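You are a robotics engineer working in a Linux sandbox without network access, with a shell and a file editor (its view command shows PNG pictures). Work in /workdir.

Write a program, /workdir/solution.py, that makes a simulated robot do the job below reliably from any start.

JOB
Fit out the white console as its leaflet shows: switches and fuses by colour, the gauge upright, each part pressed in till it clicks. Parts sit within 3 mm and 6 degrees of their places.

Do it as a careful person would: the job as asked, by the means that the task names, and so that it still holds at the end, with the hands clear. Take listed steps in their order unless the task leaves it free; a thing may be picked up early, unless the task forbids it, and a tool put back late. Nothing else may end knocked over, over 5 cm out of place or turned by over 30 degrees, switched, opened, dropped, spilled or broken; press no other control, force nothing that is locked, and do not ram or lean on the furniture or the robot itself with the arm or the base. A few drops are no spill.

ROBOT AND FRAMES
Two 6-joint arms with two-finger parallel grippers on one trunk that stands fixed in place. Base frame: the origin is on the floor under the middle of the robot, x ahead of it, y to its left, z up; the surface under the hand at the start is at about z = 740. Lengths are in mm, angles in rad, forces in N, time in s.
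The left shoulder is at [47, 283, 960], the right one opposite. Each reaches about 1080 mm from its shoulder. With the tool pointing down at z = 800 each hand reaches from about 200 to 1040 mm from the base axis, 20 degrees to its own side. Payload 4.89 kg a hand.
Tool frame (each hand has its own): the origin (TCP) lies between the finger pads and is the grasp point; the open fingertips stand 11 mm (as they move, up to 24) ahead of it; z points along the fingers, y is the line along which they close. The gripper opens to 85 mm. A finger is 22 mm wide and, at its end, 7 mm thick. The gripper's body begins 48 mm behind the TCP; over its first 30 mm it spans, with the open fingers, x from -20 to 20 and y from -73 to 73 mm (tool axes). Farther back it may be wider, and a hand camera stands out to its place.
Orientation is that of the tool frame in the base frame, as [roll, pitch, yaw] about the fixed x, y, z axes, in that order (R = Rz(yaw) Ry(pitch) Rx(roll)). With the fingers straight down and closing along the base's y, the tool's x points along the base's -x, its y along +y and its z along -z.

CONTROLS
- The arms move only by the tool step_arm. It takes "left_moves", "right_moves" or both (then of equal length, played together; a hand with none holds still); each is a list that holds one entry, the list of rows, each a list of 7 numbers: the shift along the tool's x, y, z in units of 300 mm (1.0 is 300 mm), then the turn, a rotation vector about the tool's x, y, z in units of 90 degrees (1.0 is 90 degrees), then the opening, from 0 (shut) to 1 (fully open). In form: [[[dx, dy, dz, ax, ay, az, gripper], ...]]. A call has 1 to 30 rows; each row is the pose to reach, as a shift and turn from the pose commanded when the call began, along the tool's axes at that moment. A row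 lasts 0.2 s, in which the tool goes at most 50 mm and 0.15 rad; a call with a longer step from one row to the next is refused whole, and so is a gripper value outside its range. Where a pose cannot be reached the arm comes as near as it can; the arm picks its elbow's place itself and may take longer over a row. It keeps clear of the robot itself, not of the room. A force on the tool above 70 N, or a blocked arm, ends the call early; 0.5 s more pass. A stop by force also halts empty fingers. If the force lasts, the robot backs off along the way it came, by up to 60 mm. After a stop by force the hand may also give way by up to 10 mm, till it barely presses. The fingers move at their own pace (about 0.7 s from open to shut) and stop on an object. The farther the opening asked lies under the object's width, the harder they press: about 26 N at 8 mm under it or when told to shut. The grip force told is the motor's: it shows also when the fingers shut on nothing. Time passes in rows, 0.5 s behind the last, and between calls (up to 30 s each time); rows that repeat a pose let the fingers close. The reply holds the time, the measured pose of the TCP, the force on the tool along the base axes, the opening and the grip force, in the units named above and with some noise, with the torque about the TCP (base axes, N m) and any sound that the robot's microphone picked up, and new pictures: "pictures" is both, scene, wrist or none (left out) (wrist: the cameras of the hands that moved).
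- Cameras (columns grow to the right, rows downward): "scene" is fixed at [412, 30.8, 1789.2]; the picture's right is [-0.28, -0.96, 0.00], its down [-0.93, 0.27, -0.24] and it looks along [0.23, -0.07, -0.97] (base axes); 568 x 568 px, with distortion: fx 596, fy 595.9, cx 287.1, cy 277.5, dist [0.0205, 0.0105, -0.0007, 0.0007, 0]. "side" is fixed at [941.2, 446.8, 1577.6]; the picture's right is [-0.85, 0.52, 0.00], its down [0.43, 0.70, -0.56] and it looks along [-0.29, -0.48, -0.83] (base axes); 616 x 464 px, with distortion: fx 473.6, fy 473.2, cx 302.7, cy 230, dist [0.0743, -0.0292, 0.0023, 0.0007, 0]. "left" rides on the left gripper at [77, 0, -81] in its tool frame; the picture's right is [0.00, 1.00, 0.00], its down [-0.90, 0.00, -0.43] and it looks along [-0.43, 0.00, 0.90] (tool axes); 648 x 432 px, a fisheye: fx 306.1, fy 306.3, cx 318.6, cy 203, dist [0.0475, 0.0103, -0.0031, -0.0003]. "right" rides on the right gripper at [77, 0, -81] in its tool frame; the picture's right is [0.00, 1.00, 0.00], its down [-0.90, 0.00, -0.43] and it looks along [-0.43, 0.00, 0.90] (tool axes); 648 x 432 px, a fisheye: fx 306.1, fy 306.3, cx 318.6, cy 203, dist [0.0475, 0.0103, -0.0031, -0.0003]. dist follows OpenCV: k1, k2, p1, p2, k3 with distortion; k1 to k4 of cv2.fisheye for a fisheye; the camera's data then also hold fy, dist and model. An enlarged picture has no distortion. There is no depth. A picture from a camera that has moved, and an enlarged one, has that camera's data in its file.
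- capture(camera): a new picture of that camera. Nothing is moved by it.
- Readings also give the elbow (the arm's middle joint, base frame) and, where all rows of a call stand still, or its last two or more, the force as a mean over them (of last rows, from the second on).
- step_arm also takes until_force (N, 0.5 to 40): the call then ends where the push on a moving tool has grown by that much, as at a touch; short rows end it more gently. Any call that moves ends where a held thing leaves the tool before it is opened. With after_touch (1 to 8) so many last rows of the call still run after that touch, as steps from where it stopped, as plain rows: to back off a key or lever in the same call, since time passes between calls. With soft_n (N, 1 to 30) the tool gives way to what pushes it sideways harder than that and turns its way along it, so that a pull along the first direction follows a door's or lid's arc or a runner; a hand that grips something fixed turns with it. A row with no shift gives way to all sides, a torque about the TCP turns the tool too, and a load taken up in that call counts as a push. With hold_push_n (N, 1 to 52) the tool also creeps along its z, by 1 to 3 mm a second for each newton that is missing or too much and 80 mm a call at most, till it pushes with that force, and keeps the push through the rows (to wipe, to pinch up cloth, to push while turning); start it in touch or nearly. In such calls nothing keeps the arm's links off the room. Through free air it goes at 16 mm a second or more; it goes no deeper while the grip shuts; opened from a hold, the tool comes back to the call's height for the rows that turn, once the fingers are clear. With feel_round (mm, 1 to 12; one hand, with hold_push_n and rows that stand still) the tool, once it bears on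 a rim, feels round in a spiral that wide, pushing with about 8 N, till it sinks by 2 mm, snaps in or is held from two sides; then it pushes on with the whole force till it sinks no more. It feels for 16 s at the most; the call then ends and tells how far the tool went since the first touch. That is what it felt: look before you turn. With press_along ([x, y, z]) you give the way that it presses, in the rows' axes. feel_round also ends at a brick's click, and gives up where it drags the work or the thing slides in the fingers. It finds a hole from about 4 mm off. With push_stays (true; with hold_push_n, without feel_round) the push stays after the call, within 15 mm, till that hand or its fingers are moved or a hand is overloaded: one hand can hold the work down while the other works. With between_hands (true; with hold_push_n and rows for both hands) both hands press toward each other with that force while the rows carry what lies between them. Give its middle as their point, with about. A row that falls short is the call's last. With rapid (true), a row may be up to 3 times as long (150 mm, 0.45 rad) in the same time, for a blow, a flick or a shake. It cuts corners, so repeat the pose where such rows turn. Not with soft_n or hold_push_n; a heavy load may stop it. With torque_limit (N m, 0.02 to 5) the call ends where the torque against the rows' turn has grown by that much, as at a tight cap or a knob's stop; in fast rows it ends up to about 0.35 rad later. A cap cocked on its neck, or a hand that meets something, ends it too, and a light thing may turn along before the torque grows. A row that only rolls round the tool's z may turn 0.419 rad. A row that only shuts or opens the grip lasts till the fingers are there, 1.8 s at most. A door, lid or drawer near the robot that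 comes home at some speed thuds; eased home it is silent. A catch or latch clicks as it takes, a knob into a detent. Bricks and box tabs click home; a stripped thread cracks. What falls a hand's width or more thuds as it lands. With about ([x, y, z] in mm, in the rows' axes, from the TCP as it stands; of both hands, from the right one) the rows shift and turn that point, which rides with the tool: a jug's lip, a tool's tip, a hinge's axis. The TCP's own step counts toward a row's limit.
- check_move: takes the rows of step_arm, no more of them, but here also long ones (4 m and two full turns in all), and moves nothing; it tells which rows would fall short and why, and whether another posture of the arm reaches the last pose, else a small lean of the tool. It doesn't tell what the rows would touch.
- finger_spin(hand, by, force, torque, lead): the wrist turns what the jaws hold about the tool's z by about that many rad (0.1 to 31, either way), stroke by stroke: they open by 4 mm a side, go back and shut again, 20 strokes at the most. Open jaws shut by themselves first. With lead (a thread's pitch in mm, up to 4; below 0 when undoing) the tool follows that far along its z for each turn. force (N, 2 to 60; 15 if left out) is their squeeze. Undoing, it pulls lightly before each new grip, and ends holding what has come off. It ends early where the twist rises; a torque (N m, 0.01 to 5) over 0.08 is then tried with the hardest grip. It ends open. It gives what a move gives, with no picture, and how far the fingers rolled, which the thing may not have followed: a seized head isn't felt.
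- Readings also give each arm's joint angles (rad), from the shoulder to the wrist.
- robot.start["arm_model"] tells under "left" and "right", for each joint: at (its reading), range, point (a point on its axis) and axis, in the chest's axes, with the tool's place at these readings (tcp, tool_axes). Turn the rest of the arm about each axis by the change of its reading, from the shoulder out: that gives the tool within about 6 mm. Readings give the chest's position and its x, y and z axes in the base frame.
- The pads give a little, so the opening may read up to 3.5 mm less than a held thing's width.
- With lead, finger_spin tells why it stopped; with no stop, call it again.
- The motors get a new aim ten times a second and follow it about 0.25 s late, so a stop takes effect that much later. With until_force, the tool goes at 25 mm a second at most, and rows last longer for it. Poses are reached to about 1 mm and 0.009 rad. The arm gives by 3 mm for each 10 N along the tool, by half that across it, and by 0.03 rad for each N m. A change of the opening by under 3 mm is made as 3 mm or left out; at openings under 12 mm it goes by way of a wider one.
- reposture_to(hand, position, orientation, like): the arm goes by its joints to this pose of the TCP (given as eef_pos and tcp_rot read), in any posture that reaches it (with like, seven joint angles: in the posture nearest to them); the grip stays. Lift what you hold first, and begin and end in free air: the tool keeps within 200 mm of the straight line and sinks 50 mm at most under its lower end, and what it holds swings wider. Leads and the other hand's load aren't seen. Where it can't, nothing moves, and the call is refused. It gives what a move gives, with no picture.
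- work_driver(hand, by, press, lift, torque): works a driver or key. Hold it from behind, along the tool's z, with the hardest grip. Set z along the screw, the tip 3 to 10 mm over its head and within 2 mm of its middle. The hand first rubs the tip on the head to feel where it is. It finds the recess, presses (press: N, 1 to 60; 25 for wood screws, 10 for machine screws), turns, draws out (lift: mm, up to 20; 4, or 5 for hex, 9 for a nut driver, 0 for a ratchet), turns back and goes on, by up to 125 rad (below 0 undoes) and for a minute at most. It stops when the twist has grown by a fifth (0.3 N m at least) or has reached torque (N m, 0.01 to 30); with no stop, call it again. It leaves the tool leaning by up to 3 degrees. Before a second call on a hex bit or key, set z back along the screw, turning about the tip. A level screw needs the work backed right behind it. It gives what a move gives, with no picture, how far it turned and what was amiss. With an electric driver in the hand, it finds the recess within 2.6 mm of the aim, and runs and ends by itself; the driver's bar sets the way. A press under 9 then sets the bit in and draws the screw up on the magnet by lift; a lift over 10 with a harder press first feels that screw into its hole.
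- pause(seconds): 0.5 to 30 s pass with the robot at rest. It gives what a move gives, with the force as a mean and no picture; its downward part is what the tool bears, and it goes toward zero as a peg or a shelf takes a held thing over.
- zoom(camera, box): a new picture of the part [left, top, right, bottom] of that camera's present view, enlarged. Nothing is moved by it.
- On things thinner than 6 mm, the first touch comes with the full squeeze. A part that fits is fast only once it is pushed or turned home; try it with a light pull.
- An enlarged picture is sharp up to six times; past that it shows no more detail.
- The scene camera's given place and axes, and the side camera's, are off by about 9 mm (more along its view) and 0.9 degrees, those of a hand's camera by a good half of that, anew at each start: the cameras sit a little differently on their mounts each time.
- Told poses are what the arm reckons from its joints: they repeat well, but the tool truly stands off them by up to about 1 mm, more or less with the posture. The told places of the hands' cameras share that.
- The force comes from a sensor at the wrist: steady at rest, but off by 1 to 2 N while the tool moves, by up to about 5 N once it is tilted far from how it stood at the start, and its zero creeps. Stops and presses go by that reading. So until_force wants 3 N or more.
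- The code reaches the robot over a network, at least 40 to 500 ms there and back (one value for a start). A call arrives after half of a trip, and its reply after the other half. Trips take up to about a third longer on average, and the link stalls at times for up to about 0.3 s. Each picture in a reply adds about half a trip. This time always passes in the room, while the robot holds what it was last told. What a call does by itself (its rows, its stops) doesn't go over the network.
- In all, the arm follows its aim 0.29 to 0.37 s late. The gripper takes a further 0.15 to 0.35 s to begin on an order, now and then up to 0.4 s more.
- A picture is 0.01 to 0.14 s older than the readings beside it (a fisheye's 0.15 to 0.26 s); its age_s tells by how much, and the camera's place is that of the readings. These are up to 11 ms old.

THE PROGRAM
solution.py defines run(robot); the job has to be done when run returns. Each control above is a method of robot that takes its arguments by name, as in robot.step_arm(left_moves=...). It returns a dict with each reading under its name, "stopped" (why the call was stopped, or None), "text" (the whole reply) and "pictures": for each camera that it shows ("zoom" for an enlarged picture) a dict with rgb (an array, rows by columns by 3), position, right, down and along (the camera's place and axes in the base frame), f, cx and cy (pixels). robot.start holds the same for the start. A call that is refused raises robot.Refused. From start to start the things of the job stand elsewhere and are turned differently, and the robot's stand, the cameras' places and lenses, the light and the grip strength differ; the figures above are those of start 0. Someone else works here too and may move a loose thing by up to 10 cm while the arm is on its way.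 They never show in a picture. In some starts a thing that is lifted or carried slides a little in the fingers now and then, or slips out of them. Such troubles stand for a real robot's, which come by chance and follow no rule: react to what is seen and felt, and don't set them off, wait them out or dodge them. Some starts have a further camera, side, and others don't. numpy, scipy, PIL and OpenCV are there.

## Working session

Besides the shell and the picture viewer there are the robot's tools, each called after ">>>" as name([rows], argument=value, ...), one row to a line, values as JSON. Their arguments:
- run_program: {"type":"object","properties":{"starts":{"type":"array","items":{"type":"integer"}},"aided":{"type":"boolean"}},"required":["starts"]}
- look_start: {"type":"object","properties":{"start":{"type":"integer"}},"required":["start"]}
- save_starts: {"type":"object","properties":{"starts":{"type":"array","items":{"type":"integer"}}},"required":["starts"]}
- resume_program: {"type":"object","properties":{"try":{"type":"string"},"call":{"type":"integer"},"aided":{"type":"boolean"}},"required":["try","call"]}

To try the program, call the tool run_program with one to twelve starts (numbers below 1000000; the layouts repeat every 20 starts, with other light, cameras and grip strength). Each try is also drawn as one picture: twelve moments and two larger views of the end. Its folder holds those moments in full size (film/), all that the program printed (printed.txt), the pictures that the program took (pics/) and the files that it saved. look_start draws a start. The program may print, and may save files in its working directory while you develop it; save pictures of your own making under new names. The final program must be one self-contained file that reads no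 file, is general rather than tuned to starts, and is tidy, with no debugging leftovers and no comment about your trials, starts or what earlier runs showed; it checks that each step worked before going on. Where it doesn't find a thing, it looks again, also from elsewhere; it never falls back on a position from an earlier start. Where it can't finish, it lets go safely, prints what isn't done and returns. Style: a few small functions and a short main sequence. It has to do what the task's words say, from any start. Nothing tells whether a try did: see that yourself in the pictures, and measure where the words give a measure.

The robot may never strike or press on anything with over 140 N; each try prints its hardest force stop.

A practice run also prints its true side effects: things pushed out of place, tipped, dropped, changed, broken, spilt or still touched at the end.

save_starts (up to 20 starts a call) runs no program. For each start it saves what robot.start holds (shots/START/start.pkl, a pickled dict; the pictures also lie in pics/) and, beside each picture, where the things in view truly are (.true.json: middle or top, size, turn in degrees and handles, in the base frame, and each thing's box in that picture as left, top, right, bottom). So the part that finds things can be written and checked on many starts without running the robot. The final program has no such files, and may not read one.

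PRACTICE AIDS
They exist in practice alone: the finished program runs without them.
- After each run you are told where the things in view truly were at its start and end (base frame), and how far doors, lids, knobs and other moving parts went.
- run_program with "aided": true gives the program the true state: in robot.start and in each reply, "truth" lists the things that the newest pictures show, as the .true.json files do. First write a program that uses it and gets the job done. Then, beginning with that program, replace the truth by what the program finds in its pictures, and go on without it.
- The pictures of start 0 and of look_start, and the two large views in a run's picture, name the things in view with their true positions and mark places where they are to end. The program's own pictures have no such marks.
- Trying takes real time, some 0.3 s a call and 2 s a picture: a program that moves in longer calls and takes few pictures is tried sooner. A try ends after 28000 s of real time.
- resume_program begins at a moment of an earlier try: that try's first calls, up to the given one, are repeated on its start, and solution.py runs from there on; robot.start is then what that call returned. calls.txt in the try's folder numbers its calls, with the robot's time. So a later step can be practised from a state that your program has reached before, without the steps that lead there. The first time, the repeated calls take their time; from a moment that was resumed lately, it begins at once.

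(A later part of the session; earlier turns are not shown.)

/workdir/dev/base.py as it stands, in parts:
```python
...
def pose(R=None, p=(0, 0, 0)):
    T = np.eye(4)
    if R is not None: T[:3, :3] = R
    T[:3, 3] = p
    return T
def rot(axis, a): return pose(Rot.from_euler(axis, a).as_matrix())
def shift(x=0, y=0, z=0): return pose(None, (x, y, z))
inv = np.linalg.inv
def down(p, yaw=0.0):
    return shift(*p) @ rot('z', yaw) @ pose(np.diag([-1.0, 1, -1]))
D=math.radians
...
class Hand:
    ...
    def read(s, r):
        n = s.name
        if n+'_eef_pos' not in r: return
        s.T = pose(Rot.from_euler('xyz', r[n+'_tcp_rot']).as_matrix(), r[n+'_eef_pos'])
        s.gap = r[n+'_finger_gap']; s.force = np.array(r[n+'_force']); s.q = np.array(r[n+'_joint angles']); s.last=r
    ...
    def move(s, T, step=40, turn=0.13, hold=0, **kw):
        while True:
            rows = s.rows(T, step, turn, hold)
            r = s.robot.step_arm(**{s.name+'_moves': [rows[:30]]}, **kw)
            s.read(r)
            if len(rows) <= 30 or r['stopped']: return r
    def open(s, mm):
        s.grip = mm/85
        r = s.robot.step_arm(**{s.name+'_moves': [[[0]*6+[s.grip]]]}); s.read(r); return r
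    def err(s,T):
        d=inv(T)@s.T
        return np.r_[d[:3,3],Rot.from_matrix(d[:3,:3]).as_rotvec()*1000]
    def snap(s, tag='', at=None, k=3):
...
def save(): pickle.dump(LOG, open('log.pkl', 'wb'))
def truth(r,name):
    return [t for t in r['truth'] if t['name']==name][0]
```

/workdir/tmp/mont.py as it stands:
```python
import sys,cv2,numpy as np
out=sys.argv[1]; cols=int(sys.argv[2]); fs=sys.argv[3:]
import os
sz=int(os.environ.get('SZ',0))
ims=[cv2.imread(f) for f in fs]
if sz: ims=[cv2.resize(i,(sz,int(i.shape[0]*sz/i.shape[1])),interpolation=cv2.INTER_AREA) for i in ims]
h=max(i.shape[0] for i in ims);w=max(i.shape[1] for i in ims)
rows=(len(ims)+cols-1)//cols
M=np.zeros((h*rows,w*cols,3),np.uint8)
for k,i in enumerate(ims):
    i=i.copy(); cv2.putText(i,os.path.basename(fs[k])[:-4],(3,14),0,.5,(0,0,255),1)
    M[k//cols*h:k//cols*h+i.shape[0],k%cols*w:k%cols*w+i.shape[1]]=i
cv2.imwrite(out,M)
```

>>> run_program(starts=[0], aided=true)

```text
start 0: the program ran to its end; ended at 198 s after 141 calls; force stops 0; side effects: none; picture: runs/003_start0/film.png
truly, at the start (base frame, mm): green rocker switch middle [745.0, 123.0, 757.0], turned -64.0 degrees; white rocker switch middle [553.0, 119.0, 752.0], turned -56.0 degrees; red rocker switch middle [704.0, 188.0, 757.0], turned -77.0 degrees; blue rocker switch middle [630.0, 218.0, 757.0], turned -99.0 degrees; yellow rocker switch middle [700.0, 278.0, 752.0], turned 160.0 degrees; red fuse middle [900.0, 235.0, 742.0], turned 70.0 degrees; purple fuse middle [887.0, 88.0, 742.0], turned 180.0 degrees; blue fuse middle [789.0, 216.0, 748.0], turned 76.0 degrees; yellow fuse middle [761.0, 292.0, 742.0], turned -159.0 degrees; green fuse middle [854.0, 198.0, 742.0], turned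 -97.0 degrees; volt gauge middle [870.0, -290.0, 755.0], turned 113.0 degrees; black power outlet middle [575.0, -270.0, 756.0], turned 51.0 degrees; blue dust cap middle [588.0, -170.0, 750.0], turned -175.0 degrees; orange horn button middle [558.0, -19.0, 757.0], turned 128.0 degrees; grey battery switch middle [794.0, -454.0, 763.0], turned 57.0 degrees; red battery key middle [594.0, -433.0, 748.0], turned -50.0 degrees
truly, at the end (base frame, mm): green rocker switch middle [745.0, 123.0, 757.0], turned -64.0 degrees; white rocker switch middle [553.0, 119.0, 752.0], turned -56.0 degrees; red rocker switch middle [704.0, 188.0, 757.0], turned -77.0 degrees; blue rocker switch middle [630.0, 218.0, 757.0], turned -99.0 degrees; yellow rocker switch middle [700.0, 278.0, 752.0], turned 160.0 degrees; red fuse middle [900.0, 235.0, 742.0], turned 70.0 degrees; purple fuse middle [887.0, 88.0, 742.0], turned 180.0 degrees; blue fuse middle [789.0, 216.0, 748.0], turned 76.0 degrees; yellow fuse middle [761.0, 292.0, 742.0], turned -159.0 degrees; green fuse middle [854.0, 198.0, 742.0], turned -97.0 degrees; volt gauge middle [870.0, -290.0, 755.0], turned 113.0 degrees; black power outlet middle [575.0, -270.0, 756.0], turned 51.0 degrees; blue dust cap middle [588.0, -170.0, 750.0], turned -175.0 degrees; orange horn button middle [558.0, -19.0, 757.0], turned 128.0 degrees; grey battery switch middle [794.0, -454.0, 763.0], turned 57.0 degrees; red battery key middle [594.0, -433.0, 748.0], turned -50.0 degrees
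 of: [2.967, -2.967]
chest position: [-0.0, -0.2, 960.0]
chest axes: [[1.0, 0.0, 0.0], [0.0, 1.0, 0.0], [0.0, 0.0, 1.0]]
stopped in row 14 (right hand): the force on the tool changed by as much as was asked; the commanded pose now lies on the row's line, as far along as the tool got
    [ 449.6 -300.3  751. ] [-0.3  0.2  0. ]
60 60.5 [ 450.3 -300.4  759.1] [-0.1  0.1  0.4] stopped in row 11 (right hand): the force on the tool changed by as much as was asked; the commanded pose now lies on the row's line, as far along as the tool got
    [ 450.3 -300.4  759.1] [-0.1  0.   0. ]
42 42.5 [ 450.3 -300.1  762.2] [-0.2  0.3 -0.3] stopped in row 9 (right hand): the force on the tool changed by as much as was asked; the commanded pose now lies on the row's line, as far along as the tool got
    [ 450.3 -300.1  762.2] [-0.3  0.2 -0.1]
30 30.3 [ 450.1 -299.9  763.7] [-0.3  0.   0.1] stopped in row 8 (right hand): the force on the tool changed by as much as was asked; the commanded pose now lies on the row's line, as far along as the tool got
    [ 450.1 -299.9  763.7] [-0.5  0.1 -0.1]
20 20.4 [ 449.9 -299.9  764.3] [-0.4 -0.1  0.2] stopped in row 8 (right hand): the force on the tool changed by as much as was asked; the commanded pose now lies on the row's line, as far along as the tool got
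    [ 449.9 -299.9  764.3] [-0.5 -0.2  0.1]
10 10.5 [ 450.3 -300.1  764.4] [-0.3 -0.2 -0.1] stopped in row 7 (right hand): the force on the tool changed by as much as was asked; the commanded pose now lies on the row's line, as far along as the tool got
    [ 450.3 -300.1  764.4] [-0.5 -0.3  0.2]
0 0.0 [ 449.9 -299.9  763.9] [-0.1  0.2  0. ] stopped in row 8 (right hand): the force on the tool changed by as much as was asked; the commanded pose now lies on the row's line, as far along as the tool got
    [ 449.9 -299.9  763.9] [-0.5  0.2 -0.1]
red rocker switch err [ 0.2  0.5  0.   1.6 -9.   0.6] None
red rocker switch err [-0.23 -0.17 -0.19  0.9   3.6  -1.21] None
white rocker switch err [-0.4   0.1  -0.1  -0.41  4.    0.59] None
white rocker switch err [-0.06 -0.12  0.29  2.9   1.6  -1.21] None
yellow rocker switch err [ 0.4   0.9  -0.3  -6.59  0.01 -3.59] None
yellow rocker switch err [-0.44  0.12  0.05 -0.78 -3.41  4.84] None
yellow fuse err [-0.2   0.    0.6  -3.59  0.   -1.59] None
yellow fuse err [-0.45 -0.    0.4  -4.79 -2.41  1.38] None
blue fuse err [-0.3   0.1   0.    5.59 -0.   -1.59] None
blue fuse err [ 0.35 -0.4   0.4   4.4  -1.4   1.39] None
time 63.34461283683777
```

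```bash
cd /workdir; d=$(ls -d runs/* | tail -1); echo $d; ls $d; cat $d/printed.txt
```

```text
runs/003_start0
calls.txt
film
film.png
log.pkl
pics
printed.txt
solution.py
/workdir/runs/003_start0 True
err [-0.1  -0.9  -0.2  -0.41  0.   -0.41] None [0.29 0.68 0.   1.28 1.96 1.57 0.28]
clock: 2.8
left_eef_pos: [504.2, 244.9, 1054.5]
left_tcp_rot: [-3.141, -0.002, -3.141]
left_force: [0.5, -0.4, -0.6]
left_wrist_torque: [0.07, 0.09, -0.01]
left_finger_gap: 85.3
left_grasp_force: 0.0
left_joint angles: [0.091, -0.054, 0.0, 1.852, 1.794, 1.571, 0.091]
left_elbow: [35.7, 415.0, 1384.1]
right_eef_pos: [722.1, -85.9, 900.2]
right_tcp_rot: [-3.142, 0.0, 3.142]
right_force: [0.2, 0.0, -0.4]
right_wrist_torque: [0.0, 0.02, -0.01]
right_finger_gap: 85.3
right_grasp_force: 0.1
right_joint angles: [0.286, 0.679, 0.0, 1.281, 1.96, 1.571, 0.284]
right_elbow: [314.0, -337.8, 1291.0]
right joints allow a turn about the tool's z of: [2.618, -3.316]
chest position: [-0.0, -0.2, 960.0]
chest axes: [[1.0, 0.0, 0.0], [0.0, 1.0, 0.0], [0.0, 0.0, 1.0]]
err [-0.1  -0.9  -0.2  -0.41  0.   -0.41] ['stopped', 'text', 'taken', 'truth', 'pictures']
err [-0.88  0.28  1.   -0.41 -2.   -0.4 ] None [ 0.29  0.68  0.    1.28  1.96  1.57 -0.76]
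err [-0.88  0.28  1.   -0.41 -2.   -0.4 ] 
err [ 0.24 -0.21 -0.6   1.59 -2.   -0.6 ] None [0.29 0.68 0.   1.28 1.96 1.57 1.33]
err [ 0.24 -0.21 -0.6   1.59 -2.   -0.6 ] 
err [ 0.04  0.14 -0.1  -1.59 -2.   -1.2 ] None [ 0.3   0.66  0.    1.42  2.08  1.57 -1.8 ]
err [ 0.04  0.14 -0.1  -1.59 -2.   -1.2 ] 
err [-0.4  -0.3  -0.1  -3.59 -2.01  3.59] None [0.28 0.79 0.   1.27 2.07 1.57 0.28]
err [-0.4  -0.3  -0.1  -3.59 -2.01  3.59] 
time 10.152112007141113
volt gauge err [ 0.8  -0.8  -0.4  -1.59 -0.    0.41] None
volt gauge err [ 0.72 -0.6   0.08 -1.43  3.13 -1.22] None
black power outlet err [ 0.4   0.5   0.3  -3.59  5.    0.6 ] None
black power outlet err [ 0.4   0.    0.47 -3.28  0.12  2.75] None
blue dust cap err [ 0.   -0.4   0.   -3.59 -3.    1.59] None
blue dust cap err [ 0.38  0.3   0.76  3.21  0.13 -0.45] None
orange horn button err [-0.8   0.2  -0.2  -3.59 -2.    0.4 ] None
orange horn button err [ 0.03  0.    0.65  0.    1.12 -4.29] None
grey battery switch err [-0.8   0.   -0.1   1.59  2.    0.41] None
grey battery switch err [ 0.15  0.2   0.95 -3.85 -1.87 -0.32] None
red battery key err [ 0.3  -0.1  -0.2   3.59  0.01  3.59] None
red battery key err [-0.01  0.2   0.3  -5.91 -2.86 -2.75] None
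85 85.3 [ 449.6 -300.3  751. ] [-0.3  0.4  0.4] stopped in row 14 (right hand): the force on the tool changed by as much as was asked; the commanded pose now lies on the row's line, as far along as the tool got
clock: 96.1
left_eef_pos: [504.3, 245.0, 1054.4]
left_tcp_rot: [-3.141, -0.002, -3.141]
left_force: [0.6, -0.9, -0.6]
left_wrist_torque: [0.11, 0.09, -0.02]
left_finger_gap: 85.3
left_grasp_force: 0.0
left_joint angles: [0.091, -0.054, 0.0, 1.852, 1.794, 1.571, 0.091]
left_elbow: [35.7, 415.0, 1384.1]
right_eef_pos: [449.6, -300.3, 751.0]
right_tcp_rot: [-3.142, 0.002, -3.136]
right_force: [-0.3, 0.4, 0.4]
right_wrist_torque: [-0.03, -0.06, 0.01]
right_finger_gap: 85.3
right_grasp_force: 0.0
right_joint angles: [-0.037, 0.349, 0.0, 2.429, 2.78, 1.571, -0.042]
right_elbow: [205.9, -417.9, 1359.0]
right joints allow a turn about the tool's z of: [2.967, -2.967]
chest position: [-0.0, -0.2, 960.0]
chest axes: [[1.0, 0.0, 0.0], [0.0, 1.0, 0.0], [0.0, 0.0, 1.0]]
stopped in row 14 (right hand): the force on the tool changed by as much as was asked; the commanded pose now lies on the row's line, as far along as the tool got
    [ 449.6 -300.3  751. ] [-0.3  0.2  0. ]
60 60.5 [ 450.3 -300.4  759.1] [-0.1  0.1  0.4] stopped in row 11 (right hand): the force on the tool changed by as much as was asked; the commanded pose now lies on the row's line, as far along as the tool got
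    [ 450.3 -300.4  759.1] [-0.1  0.   0. ]
42 42.5 [ 450.3 -300.1  762.2] [-0.2  0.3 -0.3] stopped in row 9 (right hand): the force on the tool changed by as much as was asked; the commanded pose now lies on the row's line, as far along as the tool got
    [ 450.3 -300.1  762.2] [-0.3  0.2 -0.1]
30 30.3 [ 450.1 -299.9  763.7] [-0.3  0.   0.1] stopped in row 8 (right hand): the force on the tool changed by as much as was asked; the commanded pose now lies on the row's line, as far along as the tool got
    [ 450.1 -299.9  763.7] [-0.5  0.1 -0.1]
20 20.4 [ 449.9 -299.9  764.3] [-0.4 -0.1  0.2] stopped in row 8 (right hand): the force on the tool changed by as much as was asked; the commanded pose now lies on the row's line, as far along as the tool got
    [ 449.9 -299.9  764.3] [-0.5 -0.2  0.1]
10 10.5 [ 450.3 -300.1  764.4] [-0.3 -0.2 -0.1] stopped in row 7 (right hand): the force on the tool changed by as much as was asked; the commanded pose now lies on the row's line, as far along as the tool got
    [ 450.3 -300.1  764.4] [-0.5 -0.3  0.2]
0 0.0 [ 449.9 -299.9  763.9] [-0.1  0.2  0. ] stopped in row 8 (right hand): the force on the tool changed by as much as was asked; the commanded pose now lies on the row's line, as far along as the tool got
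    [ 449.9 -299.9  763.9] [-0.5  0.2 -0.1]
red rocker switch err [ 0.2  0.5  0.   1.6 -9.   0.6] None
red rocker switch err [-0.23 -0.17 -0.19  0.9   3.6  -1.21] None
white rocker switch err [-0.4   0.1  -0.1  -0.41  4.    0.59] None
white rocker switch err [-0.06 -0.12  0.29  2.9   1.6  -1.21] None
yellow rocker switch err [ 0.4   0.9  -0.3  -6.59  0.01 -3.59] None
yellow rocker switch err [-0.44  0.12  0.05 -0.78 -3.41  4.84] None
yellow fuse err [-0.2   0.    0.6  -3.59  0.   -1.59] None
yellow fuse err [-0.45 -0.    0.4  -4.79 -2.41  1.38] None
blue fuse err [-0.3   0.1   0.    5.59 -0.   -1.59] None
blue fuse err [ 0.35 -0.4   0.4   4.4  -1.4   1.39] None
time 63.34461283683777
```

```bash
cd /workdir; d=runs/003_start0; ls $d/pics/*.png | xargs -n1 basename | tr '\n' ' '; SZ=425 python3 tmp/mont.py tmp/a.png 4 $(ls $d/pics/*zoom*.png | sed -n '6,17p');  SZ=425 python3 tmp/mont.py tmp/b.png 4 $(ls $d/pics/*zoom*.png | sed -n '18,27p'); python3 tmp/mont.py tmp/c.png 2 $(ls $d/pics/*zoom*.png | sed -n '1p;5p') $(ls $d/pics/*right*.png | sed -n '2p;6p')
```

```text
000_left.png 000_right.png 000_scene.png 000_side.png 002_right.png 003_zoom.png 006_right.png 007_zoom.png 009_right.png 010_zoom.png 014_right.png 015_zoom.png 017_right.png 018_zoom.png 024_zoom.png 029_zoom.png 034_zoom.png 039_zoom.png 044_zoom.png 049_zoom.png 054_zoom.png 058_zoom.png 064_zoom.png 069_zoom.png 074_zoom.png 079_zoom.png 129_zoom.png 134_zoom.png 139_zoom.png 143_zoom.png 148_zoom.png 153_zoom.png 157_zoom.png 162_zoom.png 166_zoom.png 171_zoom.png 
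```

View /workdir/tmp/a.png

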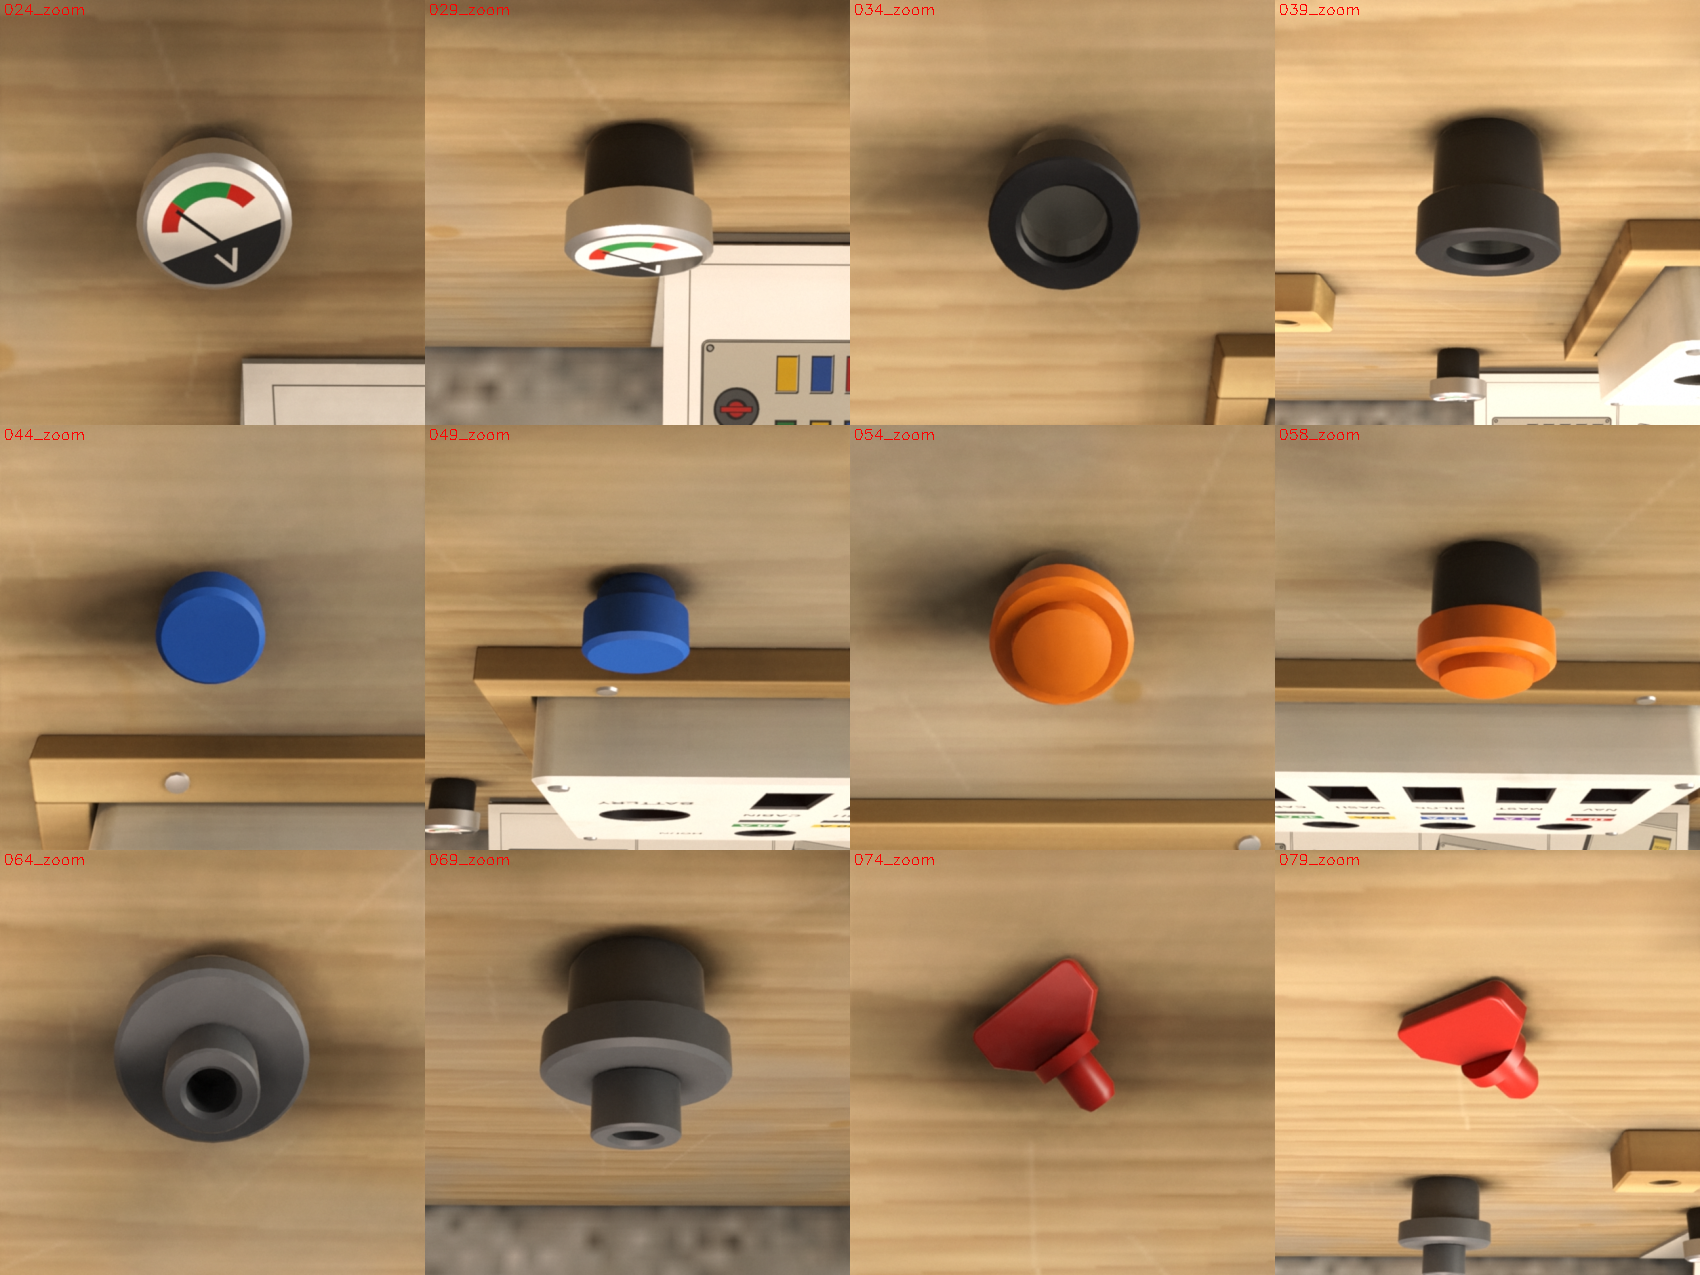

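View /workdir/tmp/b.png

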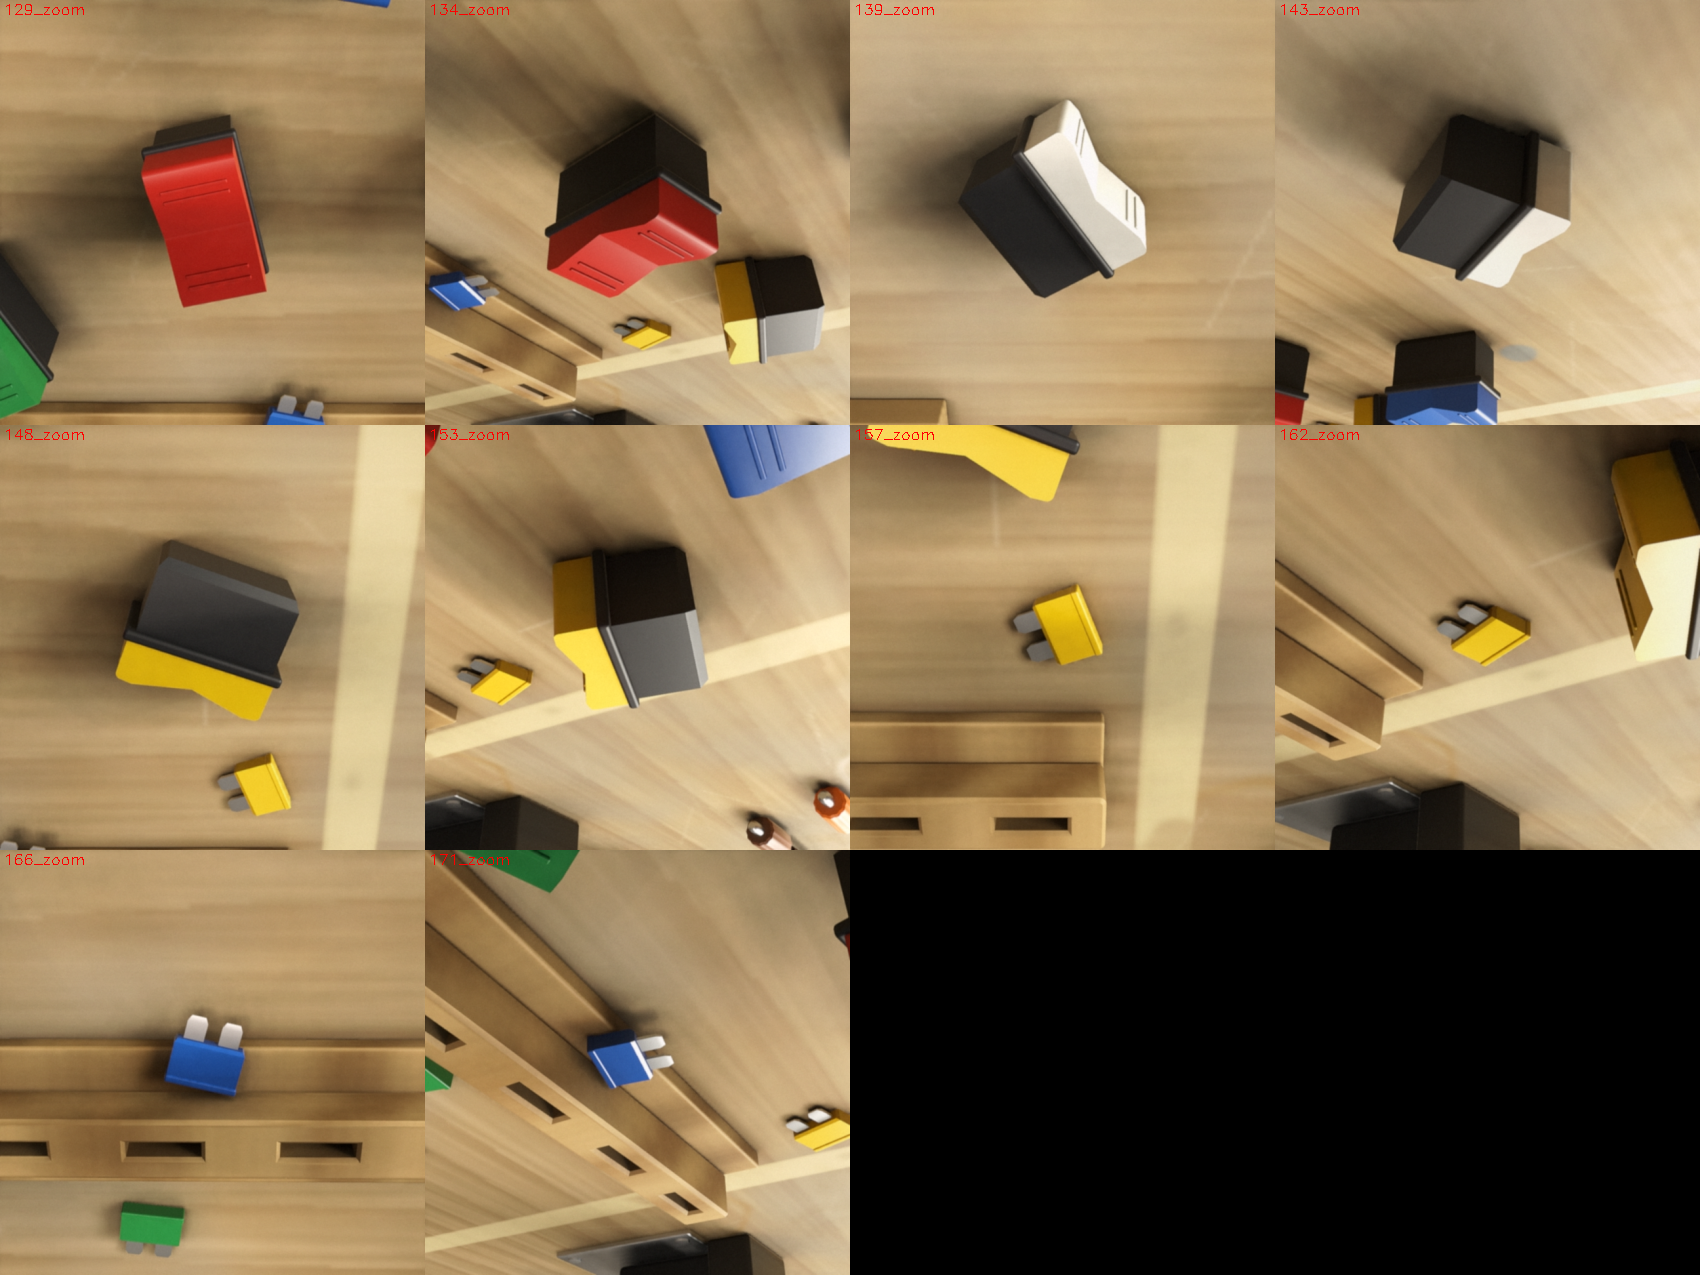

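View /workdir/tmp/c.png

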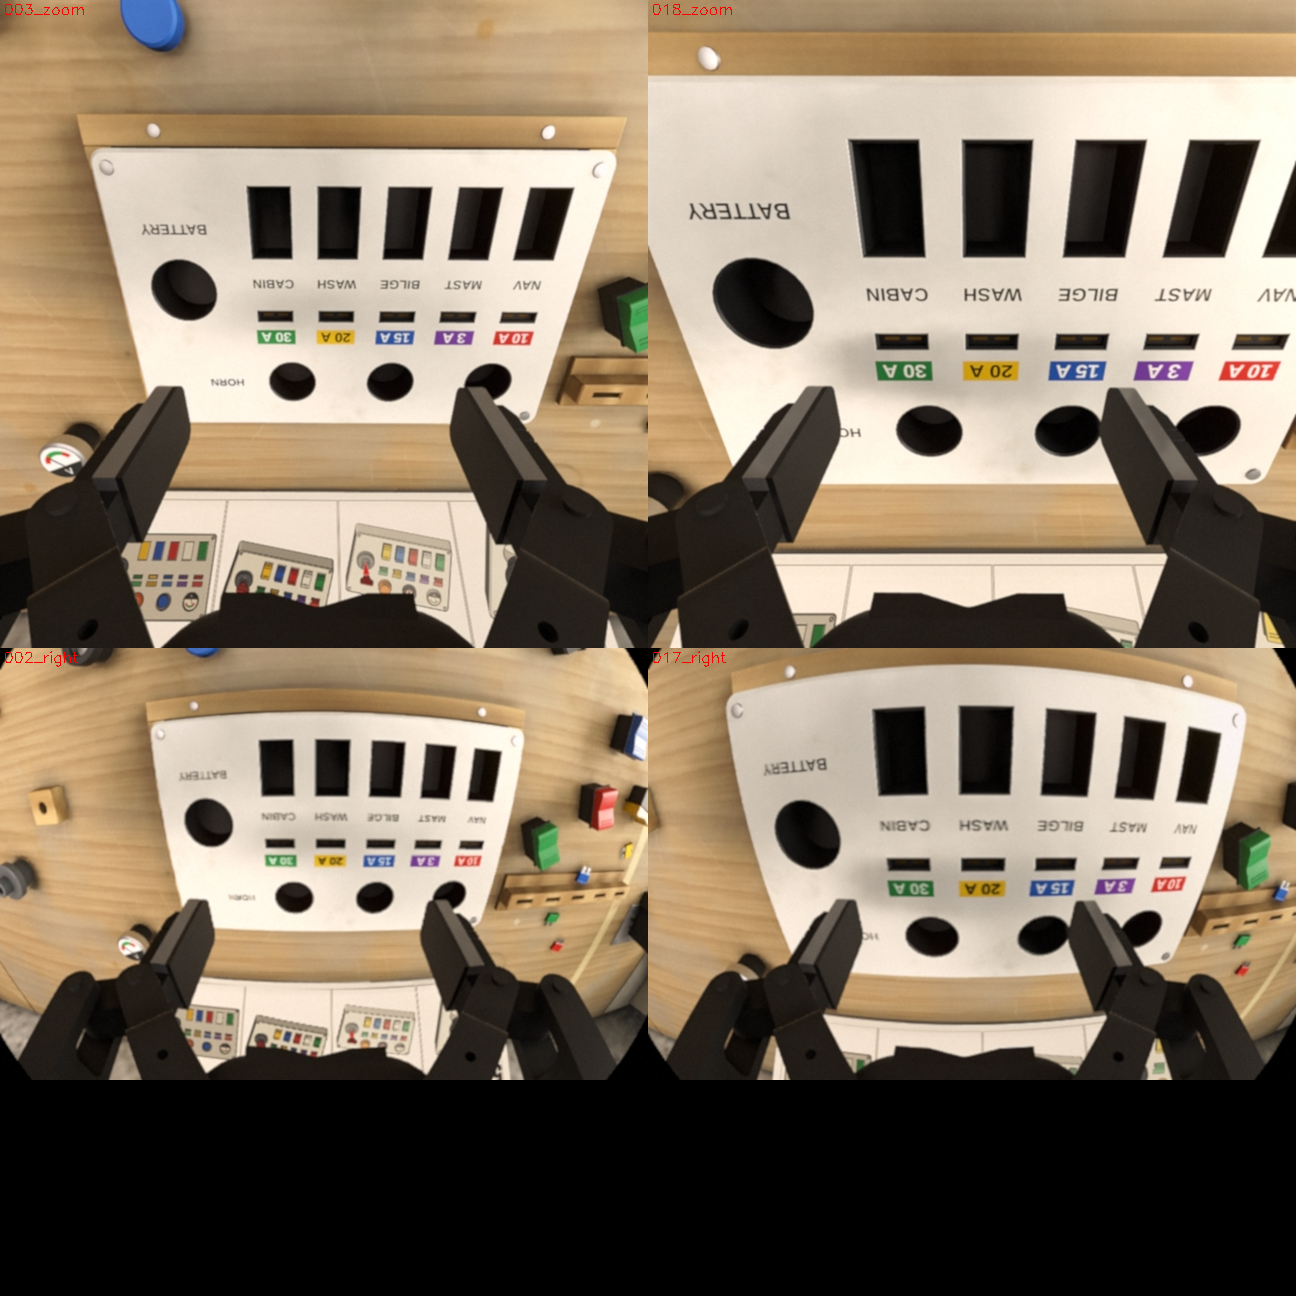

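```bash
cd /workdir; cat > tmp/cal0.py <<'E'
import sys; sys.path.insert(0,'dev')
from base import *
from scipy.optimize import least_squares
from scipy import ndimage as ndi
L=pickle.load(open('runs/003_start0/log.pkl','rb'))
V=[l for l in L if l['tag']=='console' and 'dist' not in l['pic']]
def camT(p): return pose(np.array([p['right'],p['down'],p['along']]).T,p['position'])
for l in L[:12]: print(l['pic']['f'],l['pic']['cx'],l['pic']['cy'],(inv(l['T'])@camT(l['pic']))[:3].ravel())
def back(p,C,uv,z):
    d=np.c_[(uv[:,0]-p['cx'])/p['f'],(uv[:,1]-p['cy'])/p['f'],np.ones(len(uv))]@C[:3,:3].T
    return C[:3,3]+d*((z-C[2,3])/d[:,2])[:,None]
for l in V:
    p=l['pic'];g=p['rgb'].max(2)
    m=(g<110).astype(np.uint8)
    cs,_=cv2.findContours(m,cv2.RETR_LIST,cv2.CHAIN_APPROX_NONE)
    out=[]
    for c in cs:
        if cv2.contourArea(c)<150: continue
        w=back(p,camT(p),c[:,0].astype(float),772)
        (x,y),(a,b),t=cv2.minAreaRect(w[:,:2].astype(np.float32))
        if max(a,b)<50: out.append((round(x,1),round(y,1),round(a,1),round(b,1)))
    print(sorted(out))
E
python3 tmp/cal0.py
```

```text
306.1 318.6 203.0 [ -0.    -0.9   -0.43  76.8    1.    -0.     0.     0.36  -0.    -0.43   0.9  -81.6 ]
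365.6 321.2 324.9 [ -0.    -0.9   -0.43  76.9    1.    -0.     0.     0.36  -0.    -0.43   0.9  -81.5 ]
306.1 318.6 203.0 [ -0.    -0.9   -0.43  76.29   1.    -0.     0.     0.49  -0.    -0.43   0.9  -81.65]
365.8 324.9 324.9 [ -0.    -0.9   -0.43  76.29   1.    -0.     0.     0.49  -0.    -0.43   0.9  -81.75]
306.1 318.6 203.0 [ -0.    -0.9   -0.43  77.57   1.     0.    -0.    -0.12   0.    -0.43   0.9  -81.56]
365.7 322.6 324.9 [  0.    -0.9   -0.43  77.62   1.     0.    -0.    -0.21   0.    -0.43   0.9  -81.56]
306.1 318.6 203.0 [ -0.    -0.9   -0.43  76.52   1.    -0.     0.    -0.19  -0.    -0.43   0.9  -81.45]
334.8 414.4 324.9 [ -0.    -0.9   -0.43  76.5    1.    -0.     0.     0.03  -0.    -0.43   0.9  -81.45]
306.1 318.6 203.0 [  0.    -0.9   -0.43  77.34   1.     0.     0.     0.22  -0.    -0.43   0.9  -81.85]
365.8 323.6 324.9 [  0.    -0.9   -0.43  77.34   1.     0.     0.     0.22  -0.    -0.43   0.9  -81.95]
1009.3 319.1 288.2 [  0.    -0.9   -0.43  77.1    1.    -0.     0.     0.4   -0.    -0.43   0.9  -81.3 ]
1008.7 320.7 286.0 [ -0.    -0.9   -0.43  77.39   1.    -0.     0.     0.41  -0.    -0.43   0.9  -81.45]
[(598.4, -159.0, 14.3, 28.1), (682.3, -113.9, 23.1, 39.0), (682.3, -75.7, 22.8, 39.0), (682.3, -37.6, 23.1, 39.0), (682.8, 0.6, 23.1, 39.2), (682.8, 38.9, 23.1, 39.1), (721.9, -168.7, 38.4, 38.0), (738.9, -114.3, 21.5, 6.9), (738.9, -75.9, 21.4, 6.9), (739.2, -37.8, 21.4, 6.2), (739.2, 0.3, 21.4, 6.2), (739.9, 38.6, 21.3, 6.2), (788.0, -105.3, 30.3, 29.5), (788.4, -38.1, 30.3, 30.2), (1049.2, -242.4, 12.3, 31.0)]
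[(573.4, 78.5, 35.5, 25.0), (578.3, -42.6, 24.2, 15.9), (606.7, -166.5, 6.7, 19.6), (682.4, -114.0, 23.1, 39.5), (682.6, -75.9, 22.9, 39.5), (682.8, -37.7, 22.6, 39.3), (682.9, 0.4, 22.4, 39.1), (722.3, -168.7, 38.6, 38.4), (739.2, -114.4, 6.6, 21.2), (739.3, -76.1, 6.6, 21.2), (739.4, -38.1, 6.6, 21.1), (739.6, 0.2, 6.4, 20.7), (741.9, 93.7, 49.1, 45.4), (788.6, -105.3, 30.4, 29.8), (788.6, -38.4, 30.2, 29.8), (789.2, 28.6, 29.3, 29.7), (792.7, 78.2, 18.5, 36.6)]
[(581.9, -18.9, 24.9, 10.5), (604.2, -148.0, 14.8, 27.9), (681.6, -113.5, 22.5, 39.3), (681.7, -75.4, 22.7, 39.5), (681.9, -37.4, 23.0, 39.4), (682.1, 0.8, 23.2, 39.6), (682.3, 39.1, 23.4, 39.6), (721.2, -168.1, 38.2, 36.9), (738.3, -113.8, 20.5, 6.6), (738.5, -75.8, 21.2, 6.8), (738.8, -37.6, 21.6, 6.9), (738.9, 0.6, 21.6, 7.0), (739.1, 38.8, 21.8, 7.0), (785.0, 92.5, 12.8, 31.9), (787.9, -104.8, 30.9, 29.6), (788.1, -37.6, 30.4, 30.5), (788.4, 29.4, 31.1, 30.8), (842.5, -247.6, 28.1, 23.3), (993.3, -280.4, 13.2, 36.4)]
[(615.6, -170.0, 27.6, 13.6), (666.0, -217.9, 33.6, 7.2), (676.1, -209.5, 2.9, 20.6), (682.9, -113.4, 23.2, 39.9), (683.2, -74.9, 23.2, 39.9), (683.5, -36.5, 23.1, 39.8), (683.7, 1.8, 22.9, 39.5), (683.9, 40.1, 22.5, 39.3), (723.2, -168.7, 39.5, 39.1), (740.2, -113.7, 7.2, 22.0), (740.4, -75.3, 7.2, 21.5), (740.7, -36.8, 21.7, 7.2), (790.1, -104.8, 31.3, 31.5), (790.5, -37.2, 31.4, 30.5), (790.6, 30.4, 31.0, 30.4), (803.3, 77.4, 15.4, 17.5), (860.9, 45.3, 14.8, 18.9)]
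[(681.7, -114.5, 23.8, 40.3), (681.8, -75.8, 24.0, 40.3), (681.9, -36.9, 23.9, 40.3), (682.1, 2.1, 23.9, 40.1), (687.9, 30.1, 35.2, 11.7), (722.2, -170.3, 39.7, 39.4), (739.5, -114.7, 22.4, 7.4), (739.6, -75.8, 22.2, 7.4), (739.8, -37.1, 22.3, 7.4), (740.0, 1.9, 22.1, 6.4), (740.1, 40.9, 22.2, 6.4), (754.3, -115.0, 24.2, 9.0), (754.5, -121.2, 7.7, 8.5), (754.5, -110.3, 11.5, 8.5), (789.4, -105.3, 31.7, 30.8), (810.5, 20.3, 31.2, 9.4)]
```

```bash
cd /workdir; cat > tmp/k.py <<'E'
import sys; sys.path.insert(0,'dev')
from base import *
for s in (0,3,7):
  d=pickle.load(open(f'shots/{s}/start.pkl','rb'))
  for n in ('left','right'):
    m=d['arm_model'][n];P=np.array(m['point']);A=np.array(m['axis']);t=np.array(m['tcp']);z=np.array(m['tool_axes'])[2]
    nrm=A[1]
    W=P[5]+A[5]*((t-P[5])@A[5])
    inpl=lambda v:np.linalg.norm(v-nrm*(v@nrm))
    print(n,P[0],'d4',(W-P[0])@nrm,'upper',inpl(P[3]-P[1]),'fore',inpl(P[4]-P[3]),'d5',inpl(W-P[4]),'tool',np.linalg.norm(t-W),'sh',inpl(P[1]-P[0]), [(P[i]-P[0])@nrm for i in range(7)])
E
python3 tmp/k.py
cat >> dev/base.py <<'E'
DOWN=np.diag([-1.0,1,-1])
def wrap(a): return (a+math.pi)%(2*math.pi)-math.pi
def posture(side,T):
    """side +1 left"""
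    W=T[:3,3]-242*T[:3,2]-np.array([60,420*side,960.])
    az=math.atan2(W[1],W[0])+side*math.asin(min(1,134/math.hypot(W[0],W[1])))
    n=np.array([-math.sin(az),math.cos(az),0])
    roll=math.atan2(n@T[:3,0],n@T[:3,1])
    a=np.cross(T[:3,2],n); a/=np.linalg.norm(a)
    E=W-100*a; E-=n*(E@n)
    return az,roll,np.linalg.norm(E)
def coords(side,T):
    z=T[:3,2]; ax=np.cross([0,0,-1.],z); s=np.linalg.norm(ax)
    sw=ax/max(s,1e-9)*math.atan2(s,-z[2])
    R=Rot.from_rotvec(-sw).as_matrix()@T[:3,:3]@DOWN
    h=math.atan2(R[1,0],R[0,0])
    az,roll,_=posture(side,T)
    h=az-roll+wrap(h-az+roll)
    return np.r_[T[:3,3],sw,h]
def from_coords(c):
    return pose(Rot.from_rotvec(c[3:6]).as_matrix()@Rot.from_euler('z',c[6]).as_matrix()@DOWN,c[:3])
def go(s,T,step=40,turn=0.13,hold=0,**kw):
    side=1 if s.name=='left' else -1
    while True:
        a,b=coords(side,s.T),coords(side,T)
        n=max(1,math.ceil(np.linalg.norm((b-a)[:3])/step),math.ceil((np.linalg.norm((b-a)[3:6])+abs((b-a)[6]))/turn))
        rows=[]
        for k in (list(range(1,n+1))+[n]*hold)[:22]:
            d=inv(s.T)@from_coords(a+(b-a)*k/n)
            rows.append([*(d[:3,3]/300),*(Rot.from_matrix(d[:3,:3]).as_rotvec()/(math.pi/2)),s.grip])
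        r=s.robot.step_arm(**{s.name+'_moves':[rows]},**kw); s.read(r)
        if n<=22 or r['stopped']: return r
Hand.move=go
def frame(z,x,p):
    z=np.array(z,float);z/=np.linalg.norm(z);x=np.array(x,float);x-=z*(x@z);x/=np.linalg.norm(x)
    return pose(np.c_[x,np.cross(z,x),z],p)
def look(p,az,el,dist):
    """tool pose whose camera sees p from azimuth az, el off vertical"""
    C=down(p,az)@rot('y',-el)@shift(0,0,-dist)
    # camera ray through the picture's upper middle
    return C@rot('y',D(20))@shift(-77,0,81)
E
cat > dev/e2.py <<'E'
import sys; sys.path.insert(0,'/workdir/dev')
from base import *
def run(robot):
    L,R=Hand(robot,'left'),Hand(robot,'right')
    c=np.array([725,-60,778.])
    for H,O,side in ((R,L,-1),(L,R,1)):
        O.move(down((450,-side*450,1050)))
        for yaw,el,dist in [(0,15,210),(70,25,190),(-70,25,190),(150,5,190),(-150,5,190),(0,45,200),(0,-10,170),(0,15,130)]:
            T=look(c,D(yaw)+posture(side,down(c))[0],D(el),dist)
            r=H.move(T,hold=1); e0=H.err(T)
            print(H.name,yaw,r['stopped'],posture(side,H.T),H.q)
            es=[e0]
            if el==25 or el==15:
                for i in range(3): H.move(T); es.append(H.err(T))
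                print(np.array(es))
            H.snap('console',c,1.7)
        H.move(down((450,side*450,1050)))
    # leaflet
    R.move(look((930,-150,800),0,D(30),200)); R.snap('leaf',(960,-150,800),3);R.snap('leaf',(960,-60,800),3)
    R.move(down((R.T[0,3]-100,R.T[1,3],1000)))
    L.move(look((930,60,800),0,D(30),200)); L.snap('leaf',(960,70,800),4)
    L.move(down((L.T[0,3]-100,L.T[1,3]+200,1000)))
    for H,names in ((R,['volt gauge','black power outlet','blue dust cap','orange horn button','grey battery switch','red battery key']),(L,['blue rocker switch','white rocker switch','yellow fuse'])):
        for n in names:
            p=np.array(truth(robot.start,n)['centre'])
            for yaw,el in ((0,5),(-50,62),(50,62),(100,35),(-100,35)):
                T=look(p,D(yaw),D(el),165)
                H.move(shift(0,0,max(0,900-H.T[2,3]))@H.T); H.move(shift(0,0,max(0,900-T[2,3]))@T)
                r=H.move(T,hold=2,until_force=None) 
                if r['stopped']: print(n,yaw,r['stopped'])
                H.snap(n,p,5)
        H.move(shift(0,0,max(0,950-H.T[2,3]))@H.T); H.move(down((450,450*(1 if H is L else -1),1000)))
    # handover, empty
    h=np.array([470,0,840.]);s=.7071
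    L.open(19);R.open(14)
    A=frame((0,-s,-s),(0,s,-s),h)@shift(0,0,-22)
    r=L.move(A,hold=1);print(r['stopped'],L.err(A),L.q)
    for d in (120,80,60,45,40,37):
        B=frame((0,s,-s),(-1,0,0),h)@shift(0,0,-d)
        r=R.move(B,hold=1);print(d,r['stopped'],R.err(B),R.q,R.force)
        if d in(120,37):
            print(r['text'].split('chest axes')[1])
            L.snap('hand');R.snap('hand');L.snap('hand',h,3);R.snap('hand',h,3)
    r=R.move(B@shift(0,0,8),step=1,until_force=4);print(r['stopped'],R.err(B),R.force)
    robot.capture(camera='side');robot.capture(camera='scene')
    save()
E
cp dev/e2.py solution.py
```

```text
left [ 60. 420.   0.] d4 -134.0494 upper 425.0444212066189 fore 392.01483277650595 d5 100.05154162515349 tool 241.98019055686345 sh 0.04235757700551227 [np.float64(0.0), np.float64(-137.97290999999998), np.float64(-137.97290999999998), np.float64(-7.0524199999999775), np.float64(-7.022700000000022), np.float64(-134.0494), np.float64(-134.07663)]
right [  60. -420.    0.] d4 134.03727 upper 424.99210058633025 fore 391.9950087519817 d5 99.96115432688734 tool 242.04002654540554 sh 0.012527457252824805 [np.float64(0.0), np.float64(138.01833), np.float64(138.01833), np.float64(6.963570000000023), np.float64(7.019369999999979), np.float64(134.03726999999998), np.float64(134.00712)]
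left [ 60. 420.   0.] d4 -134.02064000000004 upper 424.98964064549483 fore 391.91164476332864 d5 99.9945377005403 tool 242.06007548100763 sh 0.04224167088540527 [np.float64(0.0), np.float64(-137.99402999999998), np.float64(-137.99402999999998), np.float64(-6.990559999999999), np.float64(-7.042509999999967), np.float64(-134.02064000000004), np.float64(-134.07630000000003)]
right [  60. -420.    0.] d4 134.02372 upper 424.9910972408479 fore 392.0185859515146 d5 99.91275184994052 tool 241.97001453793388 sh 0.006594785638376158 [np.float64(0.0), np.float64(137.95063), np.float64(137.95063), np.float64(6.940960000000018), np.float64(7.031890000000029), np.float64(134.02372), np.float64(133.95617000000001)]
left [ 60. 420.   0.] d4 -133.95763 upper 425.00447712060793 fore 391.9386259142588 d5 100.07630778588917 tool 242.070173614003 sh 0.038754237746322334 [np.float64(0.0), np.float64(-138.03878), np.float64(-138.03878), np.float64(-7.000330000000022), np.float64(-6.941029999999992), np.float64(-133.95763), np.float64(-134.00164999999998)]
right [  60. -420.    0.] d4 133.98228 upper 424.99796917317195 fore 392.00128590906365 d5 100.00760229191427 tool 242.00015336340908 sh 0.014158331544659472 [np.float64(0.0), np.float64(138.01740999999998), np.float64(138.01740999999998), np.float64(6.973439999999998), np.float64(6.930480000000034), np.float64(133.98227999999997), np.float64(134.00483)]
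```

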